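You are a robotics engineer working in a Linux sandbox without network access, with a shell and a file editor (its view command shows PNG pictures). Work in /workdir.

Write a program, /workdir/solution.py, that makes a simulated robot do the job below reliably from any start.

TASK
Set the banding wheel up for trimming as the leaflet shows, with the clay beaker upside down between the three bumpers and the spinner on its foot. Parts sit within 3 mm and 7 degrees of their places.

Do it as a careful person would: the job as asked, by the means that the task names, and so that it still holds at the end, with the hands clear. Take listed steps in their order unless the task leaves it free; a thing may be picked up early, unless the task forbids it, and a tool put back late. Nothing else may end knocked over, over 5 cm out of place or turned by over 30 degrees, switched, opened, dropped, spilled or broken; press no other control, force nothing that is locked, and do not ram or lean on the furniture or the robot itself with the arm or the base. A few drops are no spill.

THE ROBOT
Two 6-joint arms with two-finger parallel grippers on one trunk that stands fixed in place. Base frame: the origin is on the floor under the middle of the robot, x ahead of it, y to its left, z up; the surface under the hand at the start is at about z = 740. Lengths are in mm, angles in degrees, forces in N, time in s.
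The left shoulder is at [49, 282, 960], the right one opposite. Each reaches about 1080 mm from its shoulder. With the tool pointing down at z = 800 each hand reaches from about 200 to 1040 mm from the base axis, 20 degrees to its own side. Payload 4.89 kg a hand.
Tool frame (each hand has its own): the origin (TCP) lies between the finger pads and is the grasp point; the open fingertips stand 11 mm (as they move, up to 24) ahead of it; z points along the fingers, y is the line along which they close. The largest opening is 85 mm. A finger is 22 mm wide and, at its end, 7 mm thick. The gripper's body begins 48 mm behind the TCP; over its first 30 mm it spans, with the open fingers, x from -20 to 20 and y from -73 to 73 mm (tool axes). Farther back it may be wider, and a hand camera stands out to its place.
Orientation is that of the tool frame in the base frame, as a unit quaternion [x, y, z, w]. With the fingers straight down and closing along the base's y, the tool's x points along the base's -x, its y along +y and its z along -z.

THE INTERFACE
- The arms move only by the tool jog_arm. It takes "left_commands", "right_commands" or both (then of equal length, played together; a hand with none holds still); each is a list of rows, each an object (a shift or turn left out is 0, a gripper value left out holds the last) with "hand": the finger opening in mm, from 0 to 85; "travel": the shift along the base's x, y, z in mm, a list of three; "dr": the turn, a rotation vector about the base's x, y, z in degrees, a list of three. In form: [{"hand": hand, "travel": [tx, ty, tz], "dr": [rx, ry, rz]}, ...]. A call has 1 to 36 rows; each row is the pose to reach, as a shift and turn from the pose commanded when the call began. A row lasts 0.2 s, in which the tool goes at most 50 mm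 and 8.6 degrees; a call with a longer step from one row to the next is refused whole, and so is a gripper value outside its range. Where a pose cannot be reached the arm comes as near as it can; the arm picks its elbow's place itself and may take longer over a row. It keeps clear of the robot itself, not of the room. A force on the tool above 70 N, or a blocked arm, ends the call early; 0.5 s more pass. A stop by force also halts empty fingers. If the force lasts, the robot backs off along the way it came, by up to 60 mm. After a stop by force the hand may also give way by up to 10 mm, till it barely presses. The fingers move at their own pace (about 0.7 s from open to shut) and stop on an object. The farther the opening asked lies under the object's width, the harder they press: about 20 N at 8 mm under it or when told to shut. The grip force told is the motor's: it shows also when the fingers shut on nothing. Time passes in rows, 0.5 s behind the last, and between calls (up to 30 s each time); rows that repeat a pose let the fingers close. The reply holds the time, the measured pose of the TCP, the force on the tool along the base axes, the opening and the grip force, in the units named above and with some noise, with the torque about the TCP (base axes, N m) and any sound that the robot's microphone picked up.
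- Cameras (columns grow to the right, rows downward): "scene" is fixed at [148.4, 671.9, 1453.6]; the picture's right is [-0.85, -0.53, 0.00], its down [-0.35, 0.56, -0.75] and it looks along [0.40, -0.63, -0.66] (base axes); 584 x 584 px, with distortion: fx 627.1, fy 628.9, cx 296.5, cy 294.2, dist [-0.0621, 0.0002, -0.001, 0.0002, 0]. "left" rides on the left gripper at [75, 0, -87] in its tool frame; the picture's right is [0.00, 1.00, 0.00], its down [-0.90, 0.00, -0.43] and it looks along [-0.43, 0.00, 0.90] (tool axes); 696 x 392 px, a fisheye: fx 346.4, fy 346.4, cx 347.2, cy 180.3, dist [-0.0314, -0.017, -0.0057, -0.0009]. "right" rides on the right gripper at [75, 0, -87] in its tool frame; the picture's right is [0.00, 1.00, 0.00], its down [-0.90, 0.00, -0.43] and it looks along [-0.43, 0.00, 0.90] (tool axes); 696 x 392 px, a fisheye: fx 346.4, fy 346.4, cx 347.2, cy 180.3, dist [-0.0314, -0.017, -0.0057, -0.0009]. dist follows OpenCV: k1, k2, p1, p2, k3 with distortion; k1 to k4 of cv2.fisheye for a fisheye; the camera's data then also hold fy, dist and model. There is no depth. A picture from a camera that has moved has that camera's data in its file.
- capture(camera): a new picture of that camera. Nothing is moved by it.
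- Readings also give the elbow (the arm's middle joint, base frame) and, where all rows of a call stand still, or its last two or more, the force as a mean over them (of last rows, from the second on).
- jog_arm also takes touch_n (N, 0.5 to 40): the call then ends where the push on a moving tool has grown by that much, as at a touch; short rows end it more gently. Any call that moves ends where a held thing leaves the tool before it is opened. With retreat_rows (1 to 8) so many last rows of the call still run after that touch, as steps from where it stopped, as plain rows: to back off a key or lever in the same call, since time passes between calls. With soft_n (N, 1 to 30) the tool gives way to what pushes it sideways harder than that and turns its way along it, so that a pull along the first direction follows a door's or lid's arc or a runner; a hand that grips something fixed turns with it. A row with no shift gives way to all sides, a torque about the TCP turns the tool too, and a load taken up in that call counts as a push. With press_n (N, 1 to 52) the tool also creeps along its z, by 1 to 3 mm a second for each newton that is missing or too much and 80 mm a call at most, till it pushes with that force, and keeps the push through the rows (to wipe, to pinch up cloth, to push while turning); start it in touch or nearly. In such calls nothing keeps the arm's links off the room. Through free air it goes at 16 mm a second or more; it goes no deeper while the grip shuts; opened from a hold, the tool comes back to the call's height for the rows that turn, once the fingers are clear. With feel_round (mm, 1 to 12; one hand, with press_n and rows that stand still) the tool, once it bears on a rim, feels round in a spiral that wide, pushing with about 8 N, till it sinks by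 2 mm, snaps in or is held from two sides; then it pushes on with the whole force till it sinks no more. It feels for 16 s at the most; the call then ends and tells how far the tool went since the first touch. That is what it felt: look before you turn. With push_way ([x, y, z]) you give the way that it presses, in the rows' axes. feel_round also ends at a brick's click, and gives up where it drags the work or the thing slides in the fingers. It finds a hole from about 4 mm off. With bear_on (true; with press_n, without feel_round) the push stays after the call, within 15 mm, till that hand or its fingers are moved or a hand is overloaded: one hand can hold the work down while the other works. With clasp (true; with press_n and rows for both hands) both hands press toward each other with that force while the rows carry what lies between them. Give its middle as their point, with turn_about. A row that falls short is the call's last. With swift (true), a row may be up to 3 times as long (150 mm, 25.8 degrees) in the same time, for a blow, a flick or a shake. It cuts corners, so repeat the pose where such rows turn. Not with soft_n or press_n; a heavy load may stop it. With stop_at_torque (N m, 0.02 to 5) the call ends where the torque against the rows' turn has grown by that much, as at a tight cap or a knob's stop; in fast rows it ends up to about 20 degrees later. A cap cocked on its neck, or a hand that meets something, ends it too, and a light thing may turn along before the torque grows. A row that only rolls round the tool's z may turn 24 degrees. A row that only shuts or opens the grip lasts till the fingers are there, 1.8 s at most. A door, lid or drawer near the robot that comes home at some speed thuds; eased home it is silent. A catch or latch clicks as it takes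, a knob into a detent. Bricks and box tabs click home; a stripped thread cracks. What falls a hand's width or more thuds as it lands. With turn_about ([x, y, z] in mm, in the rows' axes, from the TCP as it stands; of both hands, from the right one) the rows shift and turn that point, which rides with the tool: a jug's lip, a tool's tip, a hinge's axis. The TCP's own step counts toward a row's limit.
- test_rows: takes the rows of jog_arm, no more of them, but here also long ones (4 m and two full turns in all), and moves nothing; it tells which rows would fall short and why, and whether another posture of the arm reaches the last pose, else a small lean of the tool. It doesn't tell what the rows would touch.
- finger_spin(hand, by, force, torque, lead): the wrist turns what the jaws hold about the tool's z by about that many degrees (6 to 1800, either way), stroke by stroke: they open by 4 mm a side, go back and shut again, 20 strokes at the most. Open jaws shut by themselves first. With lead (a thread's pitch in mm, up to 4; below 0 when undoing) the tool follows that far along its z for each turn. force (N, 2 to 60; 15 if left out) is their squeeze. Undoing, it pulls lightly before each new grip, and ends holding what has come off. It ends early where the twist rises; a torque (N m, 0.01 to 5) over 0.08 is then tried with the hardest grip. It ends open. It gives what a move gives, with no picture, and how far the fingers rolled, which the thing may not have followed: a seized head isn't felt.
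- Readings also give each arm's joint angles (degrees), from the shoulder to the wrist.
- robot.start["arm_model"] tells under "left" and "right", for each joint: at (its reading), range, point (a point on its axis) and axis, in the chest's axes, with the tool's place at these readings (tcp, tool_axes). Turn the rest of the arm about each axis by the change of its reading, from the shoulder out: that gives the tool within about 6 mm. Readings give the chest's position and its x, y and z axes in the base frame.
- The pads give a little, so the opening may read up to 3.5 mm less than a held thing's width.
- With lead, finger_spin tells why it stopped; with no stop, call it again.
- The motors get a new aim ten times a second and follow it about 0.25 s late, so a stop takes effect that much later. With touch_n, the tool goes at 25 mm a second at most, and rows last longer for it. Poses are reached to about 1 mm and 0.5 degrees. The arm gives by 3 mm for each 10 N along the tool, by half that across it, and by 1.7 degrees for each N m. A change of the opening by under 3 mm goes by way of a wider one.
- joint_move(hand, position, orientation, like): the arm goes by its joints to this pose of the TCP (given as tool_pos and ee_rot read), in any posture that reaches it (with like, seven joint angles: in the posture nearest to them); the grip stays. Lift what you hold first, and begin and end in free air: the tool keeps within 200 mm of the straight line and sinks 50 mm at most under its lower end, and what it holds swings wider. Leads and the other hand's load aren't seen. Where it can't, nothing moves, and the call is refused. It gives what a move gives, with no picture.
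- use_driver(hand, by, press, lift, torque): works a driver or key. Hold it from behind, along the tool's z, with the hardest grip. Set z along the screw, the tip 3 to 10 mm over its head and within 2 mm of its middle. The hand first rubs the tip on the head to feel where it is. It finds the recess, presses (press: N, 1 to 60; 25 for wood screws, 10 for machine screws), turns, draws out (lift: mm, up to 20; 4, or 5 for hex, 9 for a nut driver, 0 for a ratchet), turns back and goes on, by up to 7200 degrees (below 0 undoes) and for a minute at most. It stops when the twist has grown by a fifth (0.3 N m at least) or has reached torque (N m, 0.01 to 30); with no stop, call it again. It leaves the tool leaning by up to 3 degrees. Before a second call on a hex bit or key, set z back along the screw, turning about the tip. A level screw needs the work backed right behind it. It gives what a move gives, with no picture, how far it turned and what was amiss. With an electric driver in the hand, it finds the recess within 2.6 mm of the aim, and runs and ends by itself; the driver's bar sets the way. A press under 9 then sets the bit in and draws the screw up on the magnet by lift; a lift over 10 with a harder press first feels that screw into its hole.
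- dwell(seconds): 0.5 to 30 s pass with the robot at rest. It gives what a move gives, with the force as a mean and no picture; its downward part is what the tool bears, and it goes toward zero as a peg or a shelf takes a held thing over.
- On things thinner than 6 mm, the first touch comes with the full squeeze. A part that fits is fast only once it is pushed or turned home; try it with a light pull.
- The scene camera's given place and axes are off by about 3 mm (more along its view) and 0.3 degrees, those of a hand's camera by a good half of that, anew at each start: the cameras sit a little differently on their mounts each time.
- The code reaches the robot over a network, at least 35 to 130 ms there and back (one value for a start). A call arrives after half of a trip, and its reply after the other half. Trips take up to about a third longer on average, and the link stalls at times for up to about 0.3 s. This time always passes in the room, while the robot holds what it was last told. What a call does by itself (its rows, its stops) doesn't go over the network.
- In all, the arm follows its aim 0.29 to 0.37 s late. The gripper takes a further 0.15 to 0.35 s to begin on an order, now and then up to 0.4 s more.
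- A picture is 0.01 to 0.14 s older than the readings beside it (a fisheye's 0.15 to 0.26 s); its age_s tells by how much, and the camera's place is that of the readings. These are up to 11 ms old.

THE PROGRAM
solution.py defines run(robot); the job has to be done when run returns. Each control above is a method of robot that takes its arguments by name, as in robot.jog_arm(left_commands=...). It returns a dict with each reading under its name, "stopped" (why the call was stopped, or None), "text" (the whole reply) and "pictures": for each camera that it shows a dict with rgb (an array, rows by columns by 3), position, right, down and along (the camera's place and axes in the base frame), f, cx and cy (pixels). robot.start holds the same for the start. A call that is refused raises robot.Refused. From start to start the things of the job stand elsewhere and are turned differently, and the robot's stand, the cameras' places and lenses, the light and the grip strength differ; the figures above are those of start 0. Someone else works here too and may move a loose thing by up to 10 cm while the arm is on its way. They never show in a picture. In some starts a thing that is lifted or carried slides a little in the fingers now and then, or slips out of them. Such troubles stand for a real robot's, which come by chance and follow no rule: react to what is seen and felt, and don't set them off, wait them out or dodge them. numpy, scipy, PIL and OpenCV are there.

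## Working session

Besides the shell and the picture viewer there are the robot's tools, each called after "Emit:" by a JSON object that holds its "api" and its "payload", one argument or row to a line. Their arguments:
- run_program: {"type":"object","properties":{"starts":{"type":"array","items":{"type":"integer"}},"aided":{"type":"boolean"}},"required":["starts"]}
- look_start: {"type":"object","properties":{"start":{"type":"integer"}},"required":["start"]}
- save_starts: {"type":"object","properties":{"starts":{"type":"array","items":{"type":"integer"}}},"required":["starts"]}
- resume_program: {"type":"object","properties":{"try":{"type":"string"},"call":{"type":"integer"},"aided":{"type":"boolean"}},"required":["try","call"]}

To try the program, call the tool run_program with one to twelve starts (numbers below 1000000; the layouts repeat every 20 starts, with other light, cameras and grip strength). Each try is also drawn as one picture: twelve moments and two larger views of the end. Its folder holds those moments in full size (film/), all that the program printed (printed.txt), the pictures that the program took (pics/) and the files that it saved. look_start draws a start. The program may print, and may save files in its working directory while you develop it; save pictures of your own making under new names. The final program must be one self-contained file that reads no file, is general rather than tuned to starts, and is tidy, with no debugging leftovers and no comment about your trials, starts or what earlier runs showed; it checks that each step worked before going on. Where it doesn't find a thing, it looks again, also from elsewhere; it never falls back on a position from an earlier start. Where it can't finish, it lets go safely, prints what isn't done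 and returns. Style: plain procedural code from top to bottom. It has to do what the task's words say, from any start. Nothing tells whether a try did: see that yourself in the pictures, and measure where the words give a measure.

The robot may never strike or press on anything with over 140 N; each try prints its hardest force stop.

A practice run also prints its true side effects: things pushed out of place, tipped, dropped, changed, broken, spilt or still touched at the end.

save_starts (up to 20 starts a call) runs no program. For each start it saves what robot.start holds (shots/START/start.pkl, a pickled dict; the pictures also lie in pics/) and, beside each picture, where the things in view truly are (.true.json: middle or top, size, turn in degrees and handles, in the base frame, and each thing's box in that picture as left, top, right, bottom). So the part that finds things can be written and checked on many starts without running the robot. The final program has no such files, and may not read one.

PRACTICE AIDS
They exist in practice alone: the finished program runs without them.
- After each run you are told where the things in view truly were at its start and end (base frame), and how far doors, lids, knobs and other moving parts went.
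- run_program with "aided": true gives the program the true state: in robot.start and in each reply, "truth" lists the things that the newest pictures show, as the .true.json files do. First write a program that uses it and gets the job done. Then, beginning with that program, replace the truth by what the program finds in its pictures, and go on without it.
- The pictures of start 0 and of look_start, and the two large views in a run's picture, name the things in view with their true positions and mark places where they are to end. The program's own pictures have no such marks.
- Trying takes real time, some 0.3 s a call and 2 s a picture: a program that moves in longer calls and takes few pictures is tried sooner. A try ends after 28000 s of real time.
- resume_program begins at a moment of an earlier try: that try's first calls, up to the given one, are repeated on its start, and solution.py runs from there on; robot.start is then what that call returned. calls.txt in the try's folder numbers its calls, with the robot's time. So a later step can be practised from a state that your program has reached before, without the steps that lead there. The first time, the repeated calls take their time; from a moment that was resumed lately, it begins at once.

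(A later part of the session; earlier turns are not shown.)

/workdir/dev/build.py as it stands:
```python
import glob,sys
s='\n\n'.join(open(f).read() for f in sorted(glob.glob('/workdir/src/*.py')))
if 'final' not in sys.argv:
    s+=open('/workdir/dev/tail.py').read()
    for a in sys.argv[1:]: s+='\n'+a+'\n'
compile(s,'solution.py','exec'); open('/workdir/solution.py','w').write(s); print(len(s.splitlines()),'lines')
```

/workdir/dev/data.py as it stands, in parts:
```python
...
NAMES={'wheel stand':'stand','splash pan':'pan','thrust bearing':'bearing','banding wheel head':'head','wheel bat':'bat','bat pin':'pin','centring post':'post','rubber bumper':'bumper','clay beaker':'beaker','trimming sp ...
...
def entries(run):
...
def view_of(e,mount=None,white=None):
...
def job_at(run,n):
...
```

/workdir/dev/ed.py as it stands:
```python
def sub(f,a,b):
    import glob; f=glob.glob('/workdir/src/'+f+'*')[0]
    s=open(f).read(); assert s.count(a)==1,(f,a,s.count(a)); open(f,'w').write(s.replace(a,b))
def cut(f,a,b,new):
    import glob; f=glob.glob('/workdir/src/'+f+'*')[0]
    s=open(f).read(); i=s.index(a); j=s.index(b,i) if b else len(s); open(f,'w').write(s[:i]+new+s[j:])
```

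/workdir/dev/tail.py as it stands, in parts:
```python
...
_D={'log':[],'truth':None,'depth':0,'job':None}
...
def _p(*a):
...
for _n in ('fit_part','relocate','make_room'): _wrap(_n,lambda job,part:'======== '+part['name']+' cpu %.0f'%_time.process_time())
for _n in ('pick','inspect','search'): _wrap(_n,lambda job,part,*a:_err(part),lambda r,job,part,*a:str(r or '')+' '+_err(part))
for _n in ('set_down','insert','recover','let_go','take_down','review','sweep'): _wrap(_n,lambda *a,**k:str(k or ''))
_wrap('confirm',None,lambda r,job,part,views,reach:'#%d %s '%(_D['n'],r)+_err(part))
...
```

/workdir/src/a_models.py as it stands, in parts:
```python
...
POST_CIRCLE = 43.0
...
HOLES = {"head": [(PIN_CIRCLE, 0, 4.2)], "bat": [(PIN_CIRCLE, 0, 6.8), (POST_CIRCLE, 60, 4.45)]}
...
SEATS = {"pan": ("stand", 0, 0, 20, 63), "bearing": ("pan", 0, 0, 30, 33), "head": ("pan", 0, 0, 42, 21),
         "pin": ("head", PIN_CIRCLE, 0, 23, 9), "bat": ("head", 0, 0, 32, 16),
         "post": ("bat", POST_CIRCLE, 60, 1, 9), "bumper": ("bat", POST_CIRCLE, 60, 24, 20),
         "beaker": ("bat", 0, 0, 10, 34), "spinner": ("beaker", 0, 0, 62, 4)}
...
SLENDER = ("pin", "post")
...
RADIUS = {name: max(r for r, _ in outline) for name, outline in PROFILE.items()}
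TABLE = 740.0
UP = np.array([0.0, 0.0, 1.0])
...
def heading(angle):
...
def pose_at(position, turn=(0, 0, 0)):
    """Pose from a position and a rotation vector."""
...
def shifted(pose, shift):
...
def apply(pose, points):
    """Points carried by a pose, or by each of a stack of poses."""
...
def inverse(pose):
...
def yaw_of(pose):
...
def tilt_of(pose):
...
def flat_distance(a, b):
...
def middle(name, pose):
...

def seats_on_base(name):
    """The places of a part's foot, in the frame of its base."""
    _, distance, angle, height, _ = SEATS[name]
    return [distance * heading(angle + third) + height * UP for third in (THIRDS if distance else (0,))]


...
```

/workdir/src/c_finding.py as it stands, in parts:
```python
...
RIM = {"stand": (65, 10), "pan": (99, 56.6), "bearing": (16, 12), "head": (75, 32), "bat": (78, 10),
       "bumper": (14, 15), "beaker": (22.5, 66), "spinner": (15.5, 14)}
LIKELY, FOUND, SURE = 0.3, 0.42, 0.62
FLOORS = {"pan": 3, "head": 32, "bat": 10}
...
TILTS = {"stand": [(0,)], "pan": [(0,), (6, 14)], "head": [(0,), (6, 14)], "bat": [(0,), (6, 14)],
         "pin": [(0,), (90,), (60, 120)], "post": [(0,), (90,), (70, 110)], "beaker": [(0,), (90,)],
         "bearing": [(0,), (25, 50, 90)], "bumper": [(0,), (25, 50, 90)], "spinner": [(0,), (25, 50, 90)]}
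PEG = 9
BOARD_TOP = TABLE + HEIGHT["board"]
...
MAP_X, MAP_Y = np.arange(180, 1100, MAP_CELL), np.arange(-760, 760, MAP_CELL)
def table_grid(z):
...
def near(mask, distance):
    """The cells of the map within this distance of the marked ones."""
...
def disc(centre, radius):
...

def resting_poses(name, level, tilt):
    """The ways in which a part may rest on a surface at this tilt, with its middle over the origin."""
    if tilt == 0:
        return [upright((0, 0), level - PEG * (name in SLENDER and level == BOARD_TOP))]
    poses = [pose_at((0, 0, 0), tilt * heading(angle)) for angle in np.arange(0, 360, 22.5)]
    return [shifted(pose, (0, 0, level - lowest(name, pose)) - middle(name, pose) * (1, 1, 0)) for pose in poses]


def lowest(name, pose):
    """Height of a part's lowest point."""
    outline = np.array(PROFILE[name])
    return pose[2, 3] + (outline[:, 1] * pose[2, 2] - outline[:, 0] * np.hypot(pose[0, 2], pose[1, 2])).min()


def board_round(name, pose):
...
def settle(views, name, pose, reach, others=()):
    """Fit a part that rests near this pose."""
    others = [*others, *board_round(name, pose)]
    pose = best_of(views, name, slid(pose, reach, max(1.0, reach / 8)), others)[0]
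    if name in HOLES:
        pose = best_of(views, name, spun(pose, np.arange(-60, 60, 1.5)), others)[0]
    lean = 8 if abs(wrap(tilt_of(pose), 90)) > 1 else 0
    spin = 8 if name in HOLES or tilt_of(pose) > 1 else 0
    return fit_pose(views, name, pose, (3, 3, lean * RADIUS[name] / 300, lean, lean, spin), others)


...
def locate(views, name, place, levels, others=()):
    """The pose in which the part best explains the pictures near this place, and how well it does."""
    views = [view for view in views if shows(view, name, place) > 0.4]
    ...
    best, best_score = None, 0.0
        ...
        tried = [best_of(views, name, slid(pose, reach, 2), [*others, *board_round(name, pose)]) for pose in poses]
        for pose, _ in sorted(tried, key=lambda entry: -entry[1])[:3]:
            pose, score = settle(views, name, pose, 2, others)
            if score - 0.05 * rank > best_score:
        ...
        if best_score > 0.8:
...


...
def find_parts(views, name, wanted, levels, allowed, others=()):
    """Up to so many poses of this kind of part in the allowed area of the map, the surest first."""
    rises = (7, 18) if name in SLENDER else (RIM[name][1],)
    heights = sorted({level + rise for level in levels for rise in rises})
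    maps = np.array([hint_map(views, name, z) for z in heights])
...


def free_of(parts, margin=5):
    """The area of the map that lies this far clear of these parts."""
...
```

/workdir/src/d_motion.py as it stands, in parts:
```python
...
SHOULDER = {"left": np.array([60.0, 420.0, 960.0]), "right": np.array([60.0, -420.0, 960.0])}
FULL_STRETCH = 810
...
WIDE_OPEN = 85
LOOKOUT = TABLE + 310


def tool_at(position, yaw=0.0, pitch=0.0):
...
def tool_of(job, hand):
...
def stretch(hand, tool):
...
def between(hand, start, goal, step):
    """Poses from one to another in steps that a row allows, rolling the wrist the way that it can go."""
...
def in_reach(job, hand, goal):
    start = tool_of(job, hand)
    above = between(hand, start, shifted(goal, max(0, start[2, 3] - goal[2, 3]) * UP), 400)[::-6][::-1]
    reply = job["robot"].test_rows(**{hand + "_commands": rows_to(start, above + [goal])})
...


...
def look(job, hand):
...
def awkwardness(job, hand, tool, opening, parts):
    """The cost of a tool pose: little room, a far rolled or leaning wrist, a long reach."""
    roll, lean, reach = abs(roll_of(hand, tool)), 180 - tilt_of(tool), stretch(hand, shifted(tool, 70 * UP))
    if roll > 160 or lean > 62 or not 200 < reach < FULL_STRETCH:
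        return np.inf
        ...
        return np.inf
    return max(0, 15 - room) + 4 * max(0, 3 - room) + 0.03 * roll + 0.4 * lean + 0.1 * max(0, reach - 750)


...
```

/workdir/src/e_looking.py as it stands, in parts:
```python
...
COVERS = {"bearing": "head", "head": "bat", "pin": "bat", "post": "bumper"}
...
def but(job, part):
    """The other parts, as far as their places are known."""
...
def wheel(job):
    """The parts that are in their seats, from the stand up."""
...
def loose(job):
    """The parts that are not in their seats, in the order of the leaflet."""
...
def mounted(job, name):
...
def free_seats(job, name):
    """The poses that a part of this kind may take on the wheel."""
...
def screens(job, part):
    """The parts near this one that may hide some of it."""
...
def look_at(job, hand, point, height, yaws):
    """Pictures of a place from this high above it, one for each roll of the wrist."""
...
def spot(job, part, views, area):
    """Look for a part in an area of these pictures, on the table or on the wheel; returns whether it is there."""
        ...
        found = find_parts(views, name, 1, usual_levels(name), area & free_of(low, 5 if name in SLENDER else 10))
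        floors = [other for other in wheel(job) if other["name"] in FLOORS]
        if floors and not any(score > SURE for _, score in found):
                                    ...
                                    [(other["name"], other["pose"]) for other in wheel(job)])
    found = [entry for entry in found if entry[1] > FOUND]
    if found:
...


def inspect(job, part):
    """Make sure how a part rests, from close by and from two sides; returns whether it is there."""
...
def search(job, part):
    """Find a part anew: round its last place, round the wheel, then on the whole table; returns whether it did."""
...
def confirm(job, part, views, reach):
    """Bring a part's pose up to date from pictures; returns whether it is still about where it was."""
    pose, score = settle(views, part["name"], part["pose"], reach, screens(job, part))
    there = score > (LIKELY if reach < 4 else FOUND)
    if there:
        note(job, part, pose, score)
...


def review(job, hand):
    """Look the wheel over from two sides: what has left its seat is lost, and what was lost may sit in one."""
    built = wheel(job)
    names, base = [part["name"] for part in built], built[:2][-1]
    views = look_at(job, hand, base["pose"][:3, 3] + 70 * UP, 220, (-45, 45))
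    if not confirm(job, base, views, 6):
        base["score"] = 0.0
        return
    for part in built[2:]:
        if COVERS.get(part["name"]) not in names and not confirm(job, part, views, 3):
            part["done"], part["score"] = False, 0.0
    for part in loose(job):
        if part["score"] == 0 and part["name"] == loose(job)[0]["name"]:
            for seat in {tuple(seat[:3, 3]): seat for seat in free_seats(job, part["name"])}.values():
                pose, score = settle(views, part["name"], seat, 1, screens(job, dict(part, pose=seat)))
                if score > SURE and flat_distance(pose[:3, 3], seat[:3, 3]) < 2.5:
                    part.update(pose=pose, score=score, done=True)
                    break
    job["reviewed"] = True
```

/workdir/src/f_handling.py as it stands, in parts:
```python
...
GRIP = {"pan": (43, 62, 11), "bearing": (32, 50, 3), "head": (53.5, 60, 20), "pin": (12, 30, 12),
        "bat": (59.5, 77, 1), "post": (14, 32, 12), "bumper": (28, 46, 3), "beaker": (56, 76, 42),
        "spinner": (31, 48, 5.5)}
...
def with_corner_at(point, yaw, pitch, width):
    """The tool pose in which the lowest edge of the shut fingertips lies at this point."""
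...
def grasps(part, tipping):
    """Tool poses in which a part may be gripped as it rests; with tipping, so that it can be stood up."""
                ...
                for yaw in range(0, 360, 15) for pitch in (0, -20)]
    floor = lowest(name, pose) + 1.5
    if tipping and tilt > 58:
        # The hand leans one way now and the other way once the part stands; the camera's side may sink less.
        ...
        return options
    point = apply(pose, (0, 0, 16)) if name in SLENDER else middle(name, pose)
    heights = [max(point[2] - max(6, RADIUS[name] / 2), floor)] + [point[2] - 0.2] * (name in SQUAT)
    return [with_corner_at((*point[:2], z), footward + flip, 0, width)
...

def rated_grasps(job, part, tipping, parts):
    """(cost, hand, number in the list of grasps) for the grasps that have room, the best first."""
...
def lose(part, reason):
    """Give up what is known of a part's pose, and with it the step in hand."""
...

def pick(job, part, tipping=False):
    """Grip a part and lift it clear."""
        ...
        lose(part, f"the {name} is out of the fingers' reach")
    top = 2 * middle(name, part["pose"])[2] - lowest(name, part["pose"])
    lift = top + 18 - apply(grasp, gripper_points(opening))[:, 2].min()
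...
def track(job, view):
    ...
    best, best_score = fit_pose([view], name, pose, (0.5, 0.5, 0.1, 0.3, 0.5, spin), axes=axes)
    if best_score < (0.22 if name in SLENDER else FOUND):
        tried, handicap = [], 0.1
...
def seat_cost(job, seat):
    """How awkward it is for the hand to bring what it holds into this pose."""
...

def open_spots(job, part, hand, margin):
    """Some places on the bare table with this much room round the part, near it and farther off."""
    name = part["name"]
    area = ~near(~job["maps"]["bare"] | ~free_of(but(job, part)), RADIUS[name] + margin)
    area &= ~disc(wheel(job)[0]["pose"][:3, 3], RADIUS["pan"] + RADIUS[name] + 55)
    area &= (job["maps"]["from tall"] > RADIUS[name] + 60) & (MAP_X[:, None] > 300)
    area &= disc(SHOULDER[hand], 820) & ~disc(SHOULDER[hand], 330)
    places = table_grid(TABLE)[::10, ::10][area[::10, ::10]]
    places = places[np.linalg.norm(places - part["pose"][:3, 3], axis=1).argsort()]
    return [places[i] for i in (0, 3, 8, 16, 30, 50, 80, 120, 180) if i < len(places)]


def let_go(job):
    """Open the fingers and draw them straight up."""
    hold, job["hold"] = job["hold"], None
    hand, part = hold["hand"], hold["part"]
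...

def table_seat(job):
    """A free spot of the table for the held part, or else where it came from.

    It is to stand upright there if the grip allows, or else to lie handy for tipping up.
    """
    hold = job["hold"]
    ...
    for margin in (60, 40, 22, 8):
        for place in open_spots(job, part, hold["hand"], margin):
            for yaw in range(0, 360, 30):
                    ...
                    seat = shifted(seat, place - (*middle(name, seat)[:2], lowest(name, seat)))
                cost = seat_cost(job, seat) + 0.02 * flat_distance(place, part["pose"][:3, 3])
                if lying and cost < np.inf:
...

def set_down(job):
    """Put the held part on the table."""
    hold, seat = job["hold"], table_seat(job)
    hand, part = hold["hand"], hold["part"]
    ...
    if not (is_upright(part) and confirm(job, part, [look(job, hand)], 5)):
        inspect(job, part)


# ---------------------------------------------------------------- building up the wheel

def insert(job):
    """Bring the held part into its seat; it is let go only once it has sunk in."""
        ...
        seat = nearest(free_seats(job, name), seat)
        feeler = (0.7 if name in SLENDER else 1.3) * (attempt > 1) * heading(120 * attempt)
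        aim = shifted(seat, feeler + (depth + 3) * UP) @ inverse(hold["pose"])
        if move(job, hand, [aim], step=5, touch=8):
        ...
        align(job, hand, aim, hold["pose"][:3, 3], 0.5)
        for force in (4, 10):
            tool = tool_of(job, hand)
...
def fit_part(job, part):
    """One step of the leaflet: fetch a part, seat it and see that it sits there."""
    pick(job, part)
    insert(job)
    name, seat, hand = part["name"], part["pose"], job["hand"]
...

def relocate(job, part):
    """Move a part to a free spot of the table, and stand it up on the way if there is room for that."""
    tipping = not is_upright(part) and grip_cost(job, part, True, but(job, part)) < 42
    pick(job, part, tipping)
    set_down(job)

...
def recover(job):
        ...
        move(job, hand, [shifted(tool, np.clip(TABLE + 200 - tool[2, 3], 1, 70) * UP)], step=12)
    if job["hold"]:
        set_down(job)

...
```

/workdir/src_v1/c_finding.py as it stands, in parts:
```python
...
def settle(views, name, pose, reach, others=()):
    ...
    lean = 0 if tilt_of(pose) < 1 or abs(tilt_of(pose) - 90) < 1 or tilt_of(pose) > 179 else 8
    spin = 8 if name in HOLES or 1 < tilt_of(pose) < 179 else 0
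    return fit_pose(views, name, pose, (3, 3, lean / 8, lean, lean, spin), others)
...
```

```bash
cd /workdir; ls runs/019_start14 | head -20; ls runs/019_start14/film | head -20; tail -3 runs/019_start14/calls.txt | cut -c1-300; cd dev; cat > ends.py <<'E'
# last true places seen in aided runs, relative to the pan's axis
import sys,glob,json,numpy as np
for r in sorted(sum([glob.glob('/workdir/runs/%s*'%p) for p in sys.argv[1:]],[])):
    L=[json.loads(l) for l in open(r+'/log.jsonl')]
    T=L[-1]['truth']
    if not T: continue
    c=[t for t in T if t['name'] in('splash pan',)]
    if not c: print(r,'no pan'); continue
    c=np.array(c[0]['centre'])
    print(r.split('/')[-1],' '.join('%s:%.1f/%d%s'%(t['name'].split()[-1][:4],np.hypot(*(t['centre']-c)[:2]),t['centre'][2],'/T%d'%t['tilt'] if t['tilt']>1 else '') for t in T if np.hypot(*(t['centre']-c)[:2])<100 and 'pan' not in t['name']))
E
python3 ends.py 016 017 019
```

```text
calls.txt
film
film.png
log.jsonl
pics
printed.txt
solution.py
trace.txt
00_0s.png
01_25s.png
02_83s.png
03_108s.png
04_138s.png
05_174s.png
06_244s.png
07_304s.png
08_379s.png
09_469s.png
10_644s.png
11_748s.png
462 741.8 s capture
463 746.8 s jog_arm
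464 748.1 s jog_arm
016_start0 stan:1.4/781 bear:1.4/796 head:1.4/818 bat:0.0/839 pin:64.0/837 post:42.5/856 bump:44.0/866 pin:61.9/837 post:43.0/856 bump:42.5/866 pin:63.0/837 post:44.0/856 bump:42.5/866 beak:0.0/877 spin:1.0/913
016_start3 stan:1.4/781 bear:1.0/796 head:1.0/818 bat:49.0/847/T11 pin:63.1/837 pin:66.2/841/T20 pin:61.3/838
016_start4 stan:1.0/781 bear:1.0/796 head:1.0/818 bat:2.0/839 pin:62.6/837 post:44.0/856 bump:41.5/866 pin:64.3/837 post:41.5/856 bump:43.9/866 pin:62.2/837 post:43.9/856 bump:44.0/866 beak:1.4/877 spin:1.0/913
017_start2 stan:0.0/781 bear:0.0/796 head:0.0/818 bat:1.0/839 pin:64.3/837 post:41.5/856 bump:43.9/866 pin:62.9/837 post:43.9/856 bump:43.7/866 pin:62.8/837 post:43.7/856 bump:41.8/866 beak:1.4/877 spin:1.4/913
017_start3 stan:1.0/781 bear:1.0/796 head:1.0/818 bat:1.4/839 pin:62.0/837 post:44.0/856 bump:42.5/866 pin:64.5/837 post:42.5/856 bump:42.1/866 pin:61.9/837 post:42.9/856 bump:44.0/866 beak:1.0/877 spin:0.0/913
017_start5 stan:0.0/781 bear:1.0/796 head:1.0/818 bat:1.0/839 pin:63.6/837 post:43.4/856 bump:44.4/866 pin:63.3/837 post:43.1/856 bump:43.4/866 pin:62.1/837 post:43.4/856 bump:43.1/866 beak:2.2/877 spin:1.0/933
017_start7 
019_start14 stan:1.4/781 bear:1.4/796 head:1.4/818 bat:1.0/839 pin:61.6/837 post:47.4/858/T12 bump:43.6/866 pin:63.1/837 post:43.8/856 bump:49.6/868/T12 pin:64.1/837 post:41.0/856 bump:41.0/866 beak:2.2/877 spin:3.2/913
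019_start15 stan:1.0/781 bear:1.0/796 head:1.4/818 bat:1.0/839 pin:62.8/837 post:43.0/856 bump:43.4/866 pin:63.0/837 post:43.9/856 bump:43.0/866 pin:63.6/837 post:43.0/856 bump:44.0/866 beak:1.4/877 spin:1.4/913
019_start16 stan:1.0/781 bear:1.0/796 head:1.4/818 bat:1.4/839 pin:62.2/837 post:44.8/856 bump:43.0/866 pin:63.1/837 post:42.0/856 pin:64.0/837 post:40.0/851/T90 bump:44.8/866
019_start18 stan:0.0/781 bear:1.0/796 head:1.0/818 bat:0.0/839 pin:63.0/837 post:42.5/856 bump:42.5/866 pin:63.1/837 post:43.0/856 bump:43.0/866 pin:62.8/837 post:43.4/856 bump:43.4/866 beak:1.0/877 spin:1.0/913
019_start19 stan:1.0/781 bear:1.0/796 head:1.4/818 bat:1.0/839 pin:63.1/837 post:42.1/856 bump:44.0/866 pin:63.3/837 post:44.0/856 bump:43.9/866 pin:62.0/837 post:43.0/856 bump:42.1/866 beak:1.0/877 spin:1.0/913
019_start5 stan:0.0/781 bear:1.0/796 head:1.0/818 bat:0.0/839 pin:63.3/837 post:43.6/856 bump:42.6/866 pin:62.4/837 post:42.7/856 bump:43.4/866 pin:62.8/837 post:43.4/856 bump:42.7/866 beak:0.0/877 spin:1.0/913
019_start7 stan:1.4/781 bear:1.4/796 head:1.4/818 bat:1.0/839 pin:63.3/837 post:42.4/856 bump:42.4/866 pin:62.4/837 post:42.2/856 bump:42.2/866 pin:63.6/837 post:43.7/856 bump:43.7/866 beak:1.0/877 spin:1.0/913
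019_start9 stan:1.0/781 bear:0.0/796 head:0.0/818 bat:1.0/839 pin:63.1/837 post:42.5/856 bump:44.0/866 pin:62.8/837 post:43.4/856 bump:42.5/866 pin:63.0/837 post:44.0/856 bump:43.4/866 beak:1.0/877 spin:2.2/913
```

```bash
cd /workdir; for r in runs/01[6-9]*; do awk -v r=$r '/======== beaker/{f=1} /======== spinner/{f=0} f&&/touch=(4|10) -> True/{print r,$0}' $r/trace.txt; done | sed -E 's/stopped in row.*//; s/ +/ /g' | cut -c1-140;  for r in runs/01[6-9]*; do awk -v r=$r '/======== /{n=$4} /touch=4 -> True/{p=$0} /touch=10 -> True/{if(n!="beaker")print r,n,p}' $r/trace.txt; done | sed -E 's/stopped in row.*//; s/ +/ /g; s/move: touch=4 -> True at \[[^]]*\]//' | cut -c1-140
```

```text
runs/016_start0 519.4 move: touch=4 -> True at [564.0, -34.3, 935.0] foot [563.62, -34.17, 872.88] F[1.3, 0.0, 0.5] gap 55.8 
runs/016_start0 522.9 move: touch=10 -> True at [563.5, -34.6, 908.6] foot [563.21, -34.62, 846.48] F[-1.6, 1.1, 0.9] gap 55.8 
runs/016_start0 535.0 move: touch=4 -> True at [559.5, -32.6, 904.9] foot [562.53, -34.2, 843.63] F[-0.3, -0.5, 0.7] gap 55.8 
runs/016_start4 447.1 move: touch=4 -> True at [690.6, -47.6, 906.3] foot [690.67, -47.52, 843.96] F[0.5, 0.3, -1.2] gap 55.5 
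runs/017_start2 596.0 move: touch=4 -> True at [421.4, 10.3, 906.8] foot [421.15, 10.08, 843.99] F[0.0, 0.0, -1.0] gap 55.8 
runs/017_start3 588.7 move: touch=4 -> True at [572.8, -35.5, 906.3] foot [572.25, -35.26, 844.12] F[-0.1, 0.3, 0.9] gap 55.6 
runs/017_start5 612.1 move: touch=4 -> True at [750.7, 0.5, 905.9] foot [751.09, 0.32, 843.83] F[-0.1, 0.6, 0.4] gap 55.4 
runs/019_start14 676.2 move: touch=4 -> True at [494.8, -17.6, 934.7] foot [495.01, -17.63, 872.65] F[0.8, -0.1, 1.6] gap 54.5 
runs/019_start14 678.4 move: touch=10 -> True at [495.5, -18.5, 925.0] foot [495.71, -18.53, 862.95] F[0.5, 0.3, -0.5] gap 54.5 
runs/019_start14 690.8 move: touch=4 -> True at [487.8, -13.7, 903.4] foot [495.59, -17.9, 843.85] F[-0.4, 0.3, 0.8] gap 54.5 
runs/019_start15 584.2 move: touch=4 -> True at [600.4, -16.9, 905.8] foot [600.85, -17.31, 844.03] F[-0.7, 0.6, 0.5] gap 55.8 
runs/019_start18 621.4 move: touch=4 -> True at [460.6, -45.6, 906.5] foot [461.59, -45.97, 843.92] F[-0.6, 0.3, 0.3] gap 56.1 
runs/019_start19 1155.4 move: touch=4 -> True at [786.7, 32.9, 906.9] foot [786.65, 33.07, 844.04] F[0.5, 0.8, 0.7] gap 55.4 
runs/019_start5 1002.8 move: touch=4 -> True at [750.3, 0.0, 906.7] foot [749.81, 0.14, 844.08] F[0.4, 0.5, 1.4] gap 55.6 
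runs/019_start7 2342.8 move: touch=4 -> True at [594.0, -50.9, 905.4] foot [593.68, -50.5, 843.87] F[1.2, 0.8, 0.4] gap 54.9 
runs/019_start9 707.6 move: touch=4 -> True at [596.2, 22.5, 906.0] foot [596.08, 22.84, 844.14] F[-0.7, 0.1, 0.9] gap 55.5 
runs/016_start0 pan 103.7  foot [562.47, -33.33, 780.01] F[3.8, 1.1, -2.7] gap 41.6 
runs/016_start0 bearing 137.5  foot [562.83, -33.59, 819.95] F[0.7, 0.2, -0.2] gap 30.8 
runs/016_start0 head 169.9  foot [562.71, -34.07, 812.32] F[-1.4, 0.2, -3.7] gap 53.5 
runs/016_start0 pin 235.7  foot [619.11, -2.72, 831.69] F[-0.5, 0.6, 1.3] gap 11.6 
runs/016_start3 head 198.1  foot [572.0, -36.19, 814.06] F[0.7, 0.4, -4.3] gap 53.1 
runs/017_start2 pan 170.8  foot [420.69, 10.76, 780.36] F[2.6, -0.8, -2.5] gap 42.0 
runs/017_start2 head 243.4  foot [420.0, 10.42, 816.47] F[1.9, 1.0, -5.2] gap 53.2 
runs/017_start3 bearing 127.9  foot [571.59, -35.3, 820.54] F[1.7, 0.9, 0.4] gap 32.1 
runs/019_start14 pan 202.5  foot [495.28, -18.56, 774.04] F[1.0, -0.3, -2.5] gap 41.6 
runs/019_start14 bearing 236.8  foot [495.73, -18.68, 821.21] F[-1.2, 1.8, 0.8] gap 32.0 
runs/019_start14 head 285.4  foot [494.41, -19.19, 820.77] F[-0.2, -0.1, -5.4] gap 53.3 
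runs/019_start15 head 215.6  foot [600.28, -18.09, 812.97] F[0.3, 1.3, -3.3] gap 53.5 
runs/019_start16 bearing 148.4  foot [632.88, 55.34, 820.43] F[0.3, -0.8, -0.4] gap 31.5 
runs/019_start19 pan 254.7  foot [788.65, 32.97, 776.91] F[-0.3, -1.5, -2.1] gap 42.8 
runs/019_start7 head 1962.1  foot [593.02, -52.05, 815.16] F[1.2, 0.2, -4.4] gap 53.5 
runs/019_start9 pan 193.6  foot [596.62, 23.63, 770.0] F[0.1, 1.5, -1.9] gap 41.6 awk: fatal: cannot open file `runs/018_start5/trace.txt' for reading: No such file or directory
awk: fatal: cannot open file `runs/018_start5/trace.txt' for reading: No such file or directory
```

```bash
cd /workdir; cp -r src src_v2; cd dev; cat > t.py <<'E'
from ed import *
# ---- finding: more ways to rest
sub('c_','''         "pin": [(0,), (90,), (60, 120)], "post": [(0,), (90,), (70, 110)], "beaker": [(0,), (90,)],''',
'''         "pin": [(0,), (90, 180), (60, 120)], "post": [(0,), (90, 180), (70, 110)], "beaker": [(0,), (90,)],''')
cut('c_','def resting_poses','def lowest','''def resting_poses(name, level, tilt):
    """The ways in which a part may rest on a surface at this tilt, with its waist over the origin."""
    poses = [pose_at((0, 0, 0), tilt * heading(angle)) for angle in np.arange(0, 360, 22.5 if tilt % 180 else 360)]
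    poses = [shifted(pose, (0, 0, level - lowest(name, pose)) - waist(name, pose) * (1, 1, 0)) for pose in poses]
    in_hole = name in SLENDER and level == BOARD_TOP and tilt == 0
    return poses + [shifted(poses[0], -PEG * UP)] * in_hole


def end_for_end(name, pose):
    """A lying part turned half round on the spot."""
    return pose_at(waist(name, pose), (0, 0, 180)) @ shifted(pose, -waist(name, pose))


''')
sub('a_','''def seats_on_base''','''def waist(name, pose):
    """The middle of a part's thickest stretch."""
    return apply(pose, (0, 0, 16)) if name in SLENDER else middle(name, pose)


def seats_on_base''')
sub('c_','''        for pose, _ in sorted(tried, key=lambda entry: -entry[1])[:3]:
            pose, score''','''        poses = [pose for pose, _ in sorted(tried, key=lambda entry: -entry[1])[:3]]
        poses += [end_for_end(name, pose) for pose in poses if name in SLENDER and tilt_of(pose) == 90]
        for pose in poses:
            pose, score''')
sub('c_','''if name in SLENDER and tilt_of(pose) == 90]''','''if name in SLENDER and abs(pose[2, 2]) < 0.1]''')
sub('c_','''    spin = 8 if name in HOLES or tilt_of(pose) > 1 else 0''','''    spin = 8 if name in HOLES or 1 < tilt_of(pose) < 179 else 0''')
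sub('f_','''    point = apply(pose, (0, 0, 16)) if name in SLENDER else middle(name, pose)
''','''    point = waist(name, pose)
''')
# ---- looking
cut('e_','''        floors = [other for other in wheel(job) if other["name"] in FLOORS]''','''    found = [entry for entry in found if entry[1] > FOUND]''','''        area = area & free_of([other for other in but(job, part) if other["name"] == name], 11)
        floors = [other for other in but(job, part) if other["name"] in FLOORS]
        for floor in [other for other in floors if other["done"]][-1:] + [other for other in floors if not other["done"]]:
            if not any(score > 0.75 for _, score in found):
                found += find_parts(views, name, 1, [floor["pose"][2, 3] + FLOORS[floor["name"]]],
                                    area & ~free_of([floor]), screens(job, dict(part, pose=floor["pose"]), 80))
''')
E
python3 t.py; grep -n "def screens" -A6 ../src/e_looking.py
```

```text
43:def screens(job, part):
44-    """The parts near this one that may hide some of it."""
45-    centre = middle(part["name"], part["pose"])
46-    return [(other["name"], other["pose"]) for other in but(job, part)
47-            if flat_distance(centre, other["pose"][:3, 3]) < RADIUS[part["name"]] + RADIUS[other["name"]] + 50]
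48-
49-
```

```bash
cd /workdir/dev; cat > t.py <<'E'
from ed import *
sub('e_','''                found += find_parts(views, name, 1, [floor["pose"][2, 3] + FLOORS[floor["name"]]],
                                    area & ~free_of([floor]), screens(job, dict(part, pose=floor["pose"]), 80))
''','''                others = [(other["name"], other["pose"]) for other in (wheel(job) if floor["done"] else [floor])]
                level = floor["pose"][2, 3] + FLOORS[floor["name"]]
                found += find_parts(views, name, 1, [level], area & ~free_of([floor]), others)
''')
sub('c_','''    rises = (7, 18) if name in SLENDER else (RIM[name][1],)
''','''    if not allowed.any():
        return []
    rises = (7, 18) if name in SLENDER else (RIM[name][1],)
''')
# ---- seats
sub('e_','''def screens(job, part):''','''def in_seat(job, part):
    """Whether a part's pose is that of a seat on the wheel."""
    name = part["name"]
    feet = apply(mounted(job, SEATS[name][0])[0]["pose"], seats_on_base(name))
    return min(flat_distance(foot, part["pose"][:3, 3]) for foot in feet) < 2.8


def is_covered(job, part):
    return any(flat_distance(cover["pose"][:3, 3], part["pose"][:3, 3]) < RADIUS[cover["name"]]
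               for cover in mounted(job, COVERS.get(part["name"])))


def screens(job, part):''')
sub('e_','''    there = score > (LIKELY if reach < 4 else FOUND)''','''    there = score > (LIKELY if reach < 4 and part["name"] != "post" else FOUND)''')
cut('e_','def review',None,'''def review(job, hand):
    """Look the wheel over from two sides: what has left its seat is to be fitted anew, what was lost may sit in one."""
    built = wheel(job)
    base = built[:2][-1]
    views = look_at(job, hand, base["pose"][:3, 3] + 70 * UP, 220, (-45, 45))
    if not confirm(job, base, views, 6):
        base["score"] = 0.0
        return
    shown = [part for part in built[2:] if not is_covered(job, part)]
    for part in shown:
        if not confirm(job, part, views, 3):
            part["score"] = 0.0
    for part in [part for part in shown if part["score"] == 0 or not in_seat(job, part)]:
        part["done"] = False
    for part in loose(job):
        if part["score"] == 0 and part["name"] == loose(job)[0]["name"]:
            for seat in {tuple(seat[:3, 3]): seat for seat in free_seats(job, part["name"])}.values():
                pose, score = settle(views, part["name"], seat, 1, screens(job, dict(part, pose=seat)))
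                if score > SURE and flat_distance(pose[:3, 3], seat[:3, 3]) < 2:
                    part.update(pose=pose, score=score, done=True)
                    break
    job["reviewed"] = True
''')
# ---- motion
sub('d_','''    if roll > 160 or lean > 62 or not 200 < reach < FULL_STRETCH:''','''    if roll > 160 or lean > 62 or not 200 < reach < FULL_STRETCH + 5:''')
sub('d_','''    return max(0, 15 - room) + 4 * max(0, 3 - room) + 0.03 * roll + 0.4 * lean + 0.1 * max(0, reach - 750)''',
'''    strain = 0.1 * max(0, reach - 750) + 4 * max(0, reach - FULL_STRETCH + 5)
    return max(0, 15 - room) + 4 * max(0, 3 - room) + 0.03 * roll + 0.4 * lean + strain''')
sub('d_','''    above = between(hand, start, shifted(goal, max(0, start[2, 3] - goal[2, 3]) * UP), 400)[::-6][::-1]''',
'''    above = between(hand, start, shifted(goal, 50 * UP), 400)[::-6][::-1]''')
# ---- handling
sub('f_','''    floor = lowest(name, pose) + 1.5
    if tipping and tilt > 58:''','''    floor, point = lowest(name, pose) + 1.5, waist(name, pose)
    if tilt > 135:
        # One that stands on its head is gripped with a leaning hand, so that it can be laid down.
        return [with_corner_at((*point[:2], max(point[2] - 9, floor)), yaw, 40 * tipping, width)
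                for yaw in range(0, 360, 15)]
    if tipping and tilt > 58:''')
sub('f_','''    point = waist(name, pose)
    heights''','''    heights''')
cut('f_','def pick(job','''    top = 2 * middle''','''def choose_grasp(job, part, tipping, seats):
    """The hand and the tool pose with which to grip a part, if possible so that it can reach one of these seats.

    The more setbacks there have been, the more the choice is varied.
    """
    options, others, opening = grasps(part, tipping), but(job, part), GRIP[part["name"]][1]
    chance, rated = np.random.default_rng(job["setbacks"]), []
    for cost, hand, number in rated_grasps(job, part, tipping, others):
        tool_on_part = inverse(part["pose"]) @ options[number]
        serves = any(awkwardness(job, hand, seat @ tool_on_part, opening, others) < 45 for seat in seats)
        rated.append((not serves, cost + 3 * job["setbacks"] * chance.random(), hand, number))
    for _, _, hand, number in sorted(rated)[:8]:
        if in_reach(job, hand, options[number]):
            return hand, options[number]
    lose(part, f"the {part['name']} is out of the fingers' reach")


def pick(job, part, tipping=False, seats=()):
    """Grip a part and lift it clear."""
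    name = part["name"]
    width, opening, _ = GRIP[name]
    hand, grasp = choose_grasp(job, part, tipping, seats)
''')
sub('f_','''    if best_score < (0.22 if name in SLENDER else FOUND):''','''    if best_score < {"pin": 0.22, "post": 0.55}.get(name, FOUND):''')
cut('f_','def open_spots','def let_go','''def open_spots(job, part, hand, margin, wish):
    """Some places on the bare table with this much room round the part, near the wished one and farther off."""
    name = part["name"]
    area = ~near(~job["maps"]["bare"] | ~free_of(but(job, part)), RADIUS[name] + margin)
    area &= ~disc(wheel(job)[0]["pose"][:3, 3], RADIUS["pan"] + RADIUS[name] + 55)
    area &= (job["maps"]["from tall"] > RADIUS[name] + 60) & (MAP_X[:, None] > 300)
    area &= disc(SHOULDER[hand], 820) & ~disc(SHOULDER[hand], 330)
    places = sorted(table_grid(TABLE)[::10, ::10][area[::10, ::10]], key=lambda place: flat_distance(place, wish))
    return [places[i] for i in (0, 3, 8, 16, 30, 50, 80, 120, 180) if i < len(places)]


''')
sub('f_','''def table_seat(job):
    """A free spot of the table for the held part, or else where it came from.

    It is to stand upright there if the grip allows, or else to lie handy for tipping up.
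    """''','''def table_seat(job, wish):
    """A free spot of the table for the held part, near the wished place; or else where it came from.

    It is to stand upright there if the grip allows, or else to lie handy for tipping up.
    Leaning fingers may reach the table a few millimetres before the part does.
    """''')
sub('f_','''open_spots(job, part, hold["hand"], margin):''','''open_spots(job, part, hold["hand"], margin, wish):''')
sub('f_','''                cost = seat_cost(job, seat) + 0.02 * flat_distance(place, part["pose"][:3, 3])''','''                cost = seat_cost(job, shifted(seat, 6 * UP)) + 0.02 * flat_distance(place, wish)''')
sub('f_','''def set_down(job):
    """Put the held part on the table."""
    hold, seat = job["hold"], table_seat(job)''','''def set_down(job, wish):
    """Put the held part on the table, near the wished place."""
    hold, seat = job["hold"], table_seat(job, wish)''')
sub('f_','''        inspect(job, part)


# ---------------------------------------------------------------- building''','''        inspect(job, part)
    if seat is hold["origin"]:
        raise RuntimeError(f"there is no free spot for the {part['name']}")


# ---------------------------------------------------------------- building''')
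sub('f_','''        feeler = (0.7 if name in SLENDER else 1.3) * (attempt > 1) * heading(120 * attempt)
''','''        feeler = (0.7 if name in SLENDER else 1.3) * (attempt > 1) * heading(yaw_of(base["pose"]) + 120 * attempt)
        if name == "bumper":
            # Its play on the post is used to leave the beaker more room.
            feeler = feeler + 0.7 * (seat - base["pose"])[:3, 3] * (1, 1, 0) / POST_CIRCLE
''')
sub('f_','''        for force in (4, 10):''','''        for force in (4,) if name == "beaker" else (4, 10):''')
cut('f_','''    pick(job, part)
    insert(job)''','def relocate','''    name = part["name"]
    part["done"] = False
    pick(job, part, seats=free_seats(job, name))
    insert(job)
    hand, centre = job["hand"], middle(name, part["pose"])
    seen = confirm(job, part, [look(job, hand)], 2) and (name not in SLENDER or part["score"] > SURE)
    seen = seen or confirm(job, part, look_at(job, hand, centre, 150 + RADIUS[name], (-45, 45)), 2)
    if not seen or not in_seat(job, part):
        lose(part, f"the {name} does not show in its seat")
    part["done"] = True


''')
sub('f_','''    name = part["name"]
    part["done"] = False
    pick(job, part, seats''','''    name = part["name"]
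    pick(job, part, seats''')
sub('f_','''    pick(job, part, tipping)
    set_down(job)''','''    pick(job, part, tipping)
    set_down(job, part["pose"][:3, 3])''')
sub('f_','''    if job["hold"]:
        set_down(job)''','''    if job["hold"]:
        set_down(job, BETWEEN_HANDS)''')
sub('d_','''LOOKOUT = TABLE + 310
''','''LOOKOUT = TABLE + 310
BETWEEN_HANDS = (520, 0)
''')
E
python3 t.py; sed -i "s/for _n in ('set_down','insert','recover','let_go','take_down','review','sweep'): _wrap(_n,lambda \*a,\*\*k:str(k or ''))/for _n in ('set_down','insert','recover','let_go','take_down','review','sweep'): _wrap(_n,lambda *a,**k:'')/; s/_wrap(_n,lambda job,part,\*a:_err(part),lambda r,job,part,\*a:str(r or '')/_wrap(_n,lambda job,part,*a,**k:_err(part),lambda r,job,part,*a,**k:str(r or '')/" tail.py
cat > t.py <<'E'
from data import *
import time
def test(run,ns,name,centre,reach,idx=None):
    L,job=job_at(run,ns[-1]); job['setbacks']=0
    views=[view_of(L[n]) for n in ns]
    ps=[p for p in job['parts'] if p['name']==name]
    part=min(ps,key=lambda p:(p['score']>0,flat_distance(p['pose'][:3,3],centre))) if idx is None else min(ps,key=lambda p:flat_distance(p['pose'][:3,3],centre))
    part['score']=0; t=time.time()
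    r=spot(job,part,views,disc(centre,reach))
    T=[(t['centre'],t['tilt']) for t in L[ns[-1]]['truth'] if NAMES.get(t['name'])==name]
    print(run,ns,r,middle(name,part['pose']),round(tilt_of(part['pose'])),round(part['score'],2),'truth',T,'%.1fs'%(time.time()-t))
if __name__=='__main__':
    test('019_start5',[12,13],'post',(796,-364),35,1)
    test('019_start5',[22,23],'post',(796,-364),35,1)
    test('019_start16',[78,79,80],'post',(693,-53),210)
    test('019_start16',[96,97],'post',(758,-138),35)
    L,job=job_at('019_start16',130)
    for p in job['parts']:
        if p['name']=='post':
            print(p['pose'][:3,3],settle([view_of(L[129]),view_of(L[130])],'post',p['pose'],3,screens(job,p))[1])
E
python3 t.py; cp t.py spottest.py; grep -E "spot:" ../runs/019_start5/trace.txt | cut -c1-120
```

```text
019_start5 [12, 13] True [ 796.18 -363.74  747.  ] 90 0.91 truth [([537.0, -64.0, 761.0], 0), ([796.0, -363.0, 747.0], 90), ([634.0, 73.0, 761.0], 0)] 0.7s
019_start5 [22, 23] True [ 796.18 -363.55  747.  ] 90 0.9 truth [([537.0, -64.0, 761.0], 0), ([796.0, -363.0, 747.0], 90), ([634.0, 73.0, 761.0], 0)] 0.7s
019_start16 [78, 79, 80] True [ 758.65 -138.33  776.5 ] 0 0.84 truth [([594.0, 34.0, 856.0], 0), ([753.0, -366.0, 761.0], 0), ([759.0, -138.0, 776.0], 0)] 0.5s
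019_start16 [96, 97] True [ 758.79 -138.4   776.5 ] 0 0.87 truth [([594.0, 34.0, 856.0], 0), ([753.0, -366.0, 761.0], 0), ([759.0, -138.0, 776.0], 0)] 0.2s
[632.55  98.98 835.  ] 0.36837187641674807
[594.05  34.51 835.  ] 0.5784298818686913
[667.    30.62 835.  ] 0.5290540456771851
  66.5    spot: #13 True post@[797.4, -352.8, 747.0] t90 s0.62 ERR[1.4, 10.2, 0.0] T90
 124.5   spot: #21 True post@[796.0, -364.0, 747.0] t90 s0.86 ERR[-0.0, -1.0, 0.0] T90
 135.3    spot: #23 True post@[797.4, -352.7, 747.0] t90 s0.63 ERR[1.4, 10.3, 0.0] T90
 179.1   spot: #29 True post@[796.2, -363.5, 747.0] t90 s0.84 ERR[0.2, -0.5, 0.0] T90
 189.8    spot: #31 True post@[797.5, -352.7, 747.0] t90 s0.65 ERR[1.5, 10.3, 0.0] T90
 238.6     spot: #38 True post@[740.0, -440.3, 767.5] t0 s0.44 ERR[0.0, -0.3, 6.5] T180
 635.1     spot: #96 False post@[580.0, -40.0, 761.5] t0 s0.00 ERR[4.0, 2.0, 0.5] T180
 664.8   spot: #101 True post@[575.6, -42.1, 767.5] t0 s0.51 ERR[-0.4, -0.1, 6.5] T180
 686.3    spot: #103 True post@[576.0, -42.0, 767.5] t0 s0.49 ERR[-0.0, 0.0, 6.5] T180
 804.0     spot: #120 True post@[571.3, -6.8, 747.0] t90 s0.84 ERR[0.3, 0.2, 0.0] T90
```

```bash
cd /workdir/dev; cat > t.py <<'E'
from ed import *
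cut('e_','''    pose, score = settle(views, part["name"], part["pose"], reach, screens(job, part))
    there''','''    if there:''','''    name, others = part["name"], screens(job, part)
    pose, score = settle(views, name, part["pose"], reach, others)
    there = score > (LIKELY if reach < 4 and name != "post" else FOUND)
    if there and name in SLENDER and score < 0.7:
        # One that stands beside its hole looks much like one that stands in it.
        there = settle(views, name, shifted(pose, PEG * UP), 6, others)[1] < score + 0.1
''')
E
python3 t.py; cat > t.py <<'E'
from spottest import *
test('019_start5',[37,38],'post',(740,-440),35,1)
test('019_start5',[95,96],'post',(576,-42),35,1)
test('019_start5',[102,103],'post',(576,-42),35,1)
for ns in ([103],[129,130]):
    L,job=job_at('019_start16',ns[-1])
    p=[p for p in job['parts'] if p['name']=='post' and flat_distance(p['pose'][:3,3],(668,31))<8][0]
    V=[view_of(L[n]) for n in ns]
    print(ns,settle(V,'post',p['pose'],3,screens(job,p))[1],settle(V,'post',shifted(p['pose'],9*UP),6,screens(job,p))[1],confirm(job,p,V,2))
# false alarms on all slender confirms
import re
bad=0;n=0
for run in ('019_start15','019_start19','017_start2'):
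    L=entries('/workdir/runs/'+run)
    for l in open('/workdir/runs/%s/trace.txt'%run):
        m=re.search(r'confirm: #(\d+) True (pin|post)@\[([^]]*)\] t(\d+) s([\d.]+)',l)
        if m and float(m[5])<0.7:
            k=int(m[1]); e=L[k]; job={'parts':[dict(name=p[0],pose=np.array(p[1]),score=p[2],done=p[3]) for p in e['parts']]}
            c=eval(m[3]); p=min([p for p in job['parts'] if p['name']==m[2]],key=lambda p:flat_distance(middle(p['name'],p['pose']),c))
            V=[view_of(L[j]) for j in ((k-1,k) if e['tag']=='look_at' else (k,))]
            pose,s=settle(V,p['name'],p['pose'],3,screens(job,p)); s2=settle(V,p['name'],shifted(pose,9*UP),6,screens(job,p))[1]
            n+=1
            if s2>s-0.05: print(run,k,e['tag'],m[2],round(s,2),round(s2,2))
print(n)
E
python3 t.py
```

```text
019_start5 [37, 38] True [ 739.89 -440.12  761.5 ] 180 0.71 truth [([537.0, -64.0, 761.0], 0), ([740.0, -440.0, 761.0], 180), ([634.0, 73.0, 761.0], 0)] 1.0s
019_start5 [95, 96] True [576.12 -41.68 761.5 ] 180 0.7 truth [([744.0, -43.0, 856.0], 0), ([576.0, -42.0, 761.0], 180), ([634.0, 73.0, 761.0], 0)] 1.1s
019_start5 [102, 103] True [575.88 -41.66 761.5 ] 180 0.73 truth [([744.0, -43.0, 856.0], 0), ([576.0, -42.0, 761.0], 180), ([634.0, 73.0, 761.0], 0)] 1.1s
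[103] 0.5577743053436279 0.8600849509239197 False
[129, 130] 0.5290540456771851 0.9075630307197571 False
12
```

```bash
cd /workdir; cat >> dev/tail.py <<'E'
_LIMIT=1500
_attempt=attempt
def attempt(job,action):
    if job['state']['clock']>_LIMIT: raise TimeoutError('practice time limit')
    return _attempt(job,action)
# practice only: let chosen parts fall on their way, to exercise the recovery
_FALLS=None
_travel=travel
def travel(job,hand,goal,opening=None):
    h=job['hold']
    if _FALLS and h and _sys._getframe(2).f_code.co_name in('insert','g') and _sys._getframe(1).f_code.co_name=='insert':
        if 'plan' not in _D:
            rng=_D['rng']=np.random.default_rng(int(abs(job['robot'].start['left_tool_pos'][0]*977+job['robot'].start['right_tool_pos'][1]*131)))
            _D['plan']=_FALLS(rng); _p('PLAN',_D['plan'])
        for k,(n,f) in enumerate(_D['plan']):
            if n==h['part']['name']:
                del _D['plan'][k]; robot=job['robot']; jog=robot.jog_arm; start=tool_of(job,hand)[:3,3]; total=flat_distance(start,goal[:3,3])
                class R:
                    def __getattr__(s,a): return getattr(robot,a)
                    def jog_arm(s,**k):
                        rows=k[hand+'_commands']; here=tool_of(job,hand)[:3,3]
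                        due=[flat_distance(here+r['travel'],goal[:3,3])<=(1-f)*total+0.5 for r in rows]
                        if not any(due): return jog(**k)
                        i=due.index(True); k[hand+'_commands']=rows[:i]+[dict(r,hand=min(85,h['gap']+14)) for r in rows[i:]+rows[-1:]*3]
                        jog(**k); job['robot']=robot; _p('!! PRACTICE FALL',n,f)
                        jog(**{hand+'_commands':[{'travel':[0,0,40]}]*2})
                        return jog(**{hand+'_commands':[{'hand':0}]*4})
                job['robot']=R(); break
    return _travel(job,hand,goal,opening)
E
python3 dev/build.py
```

```text
1670 lines
```

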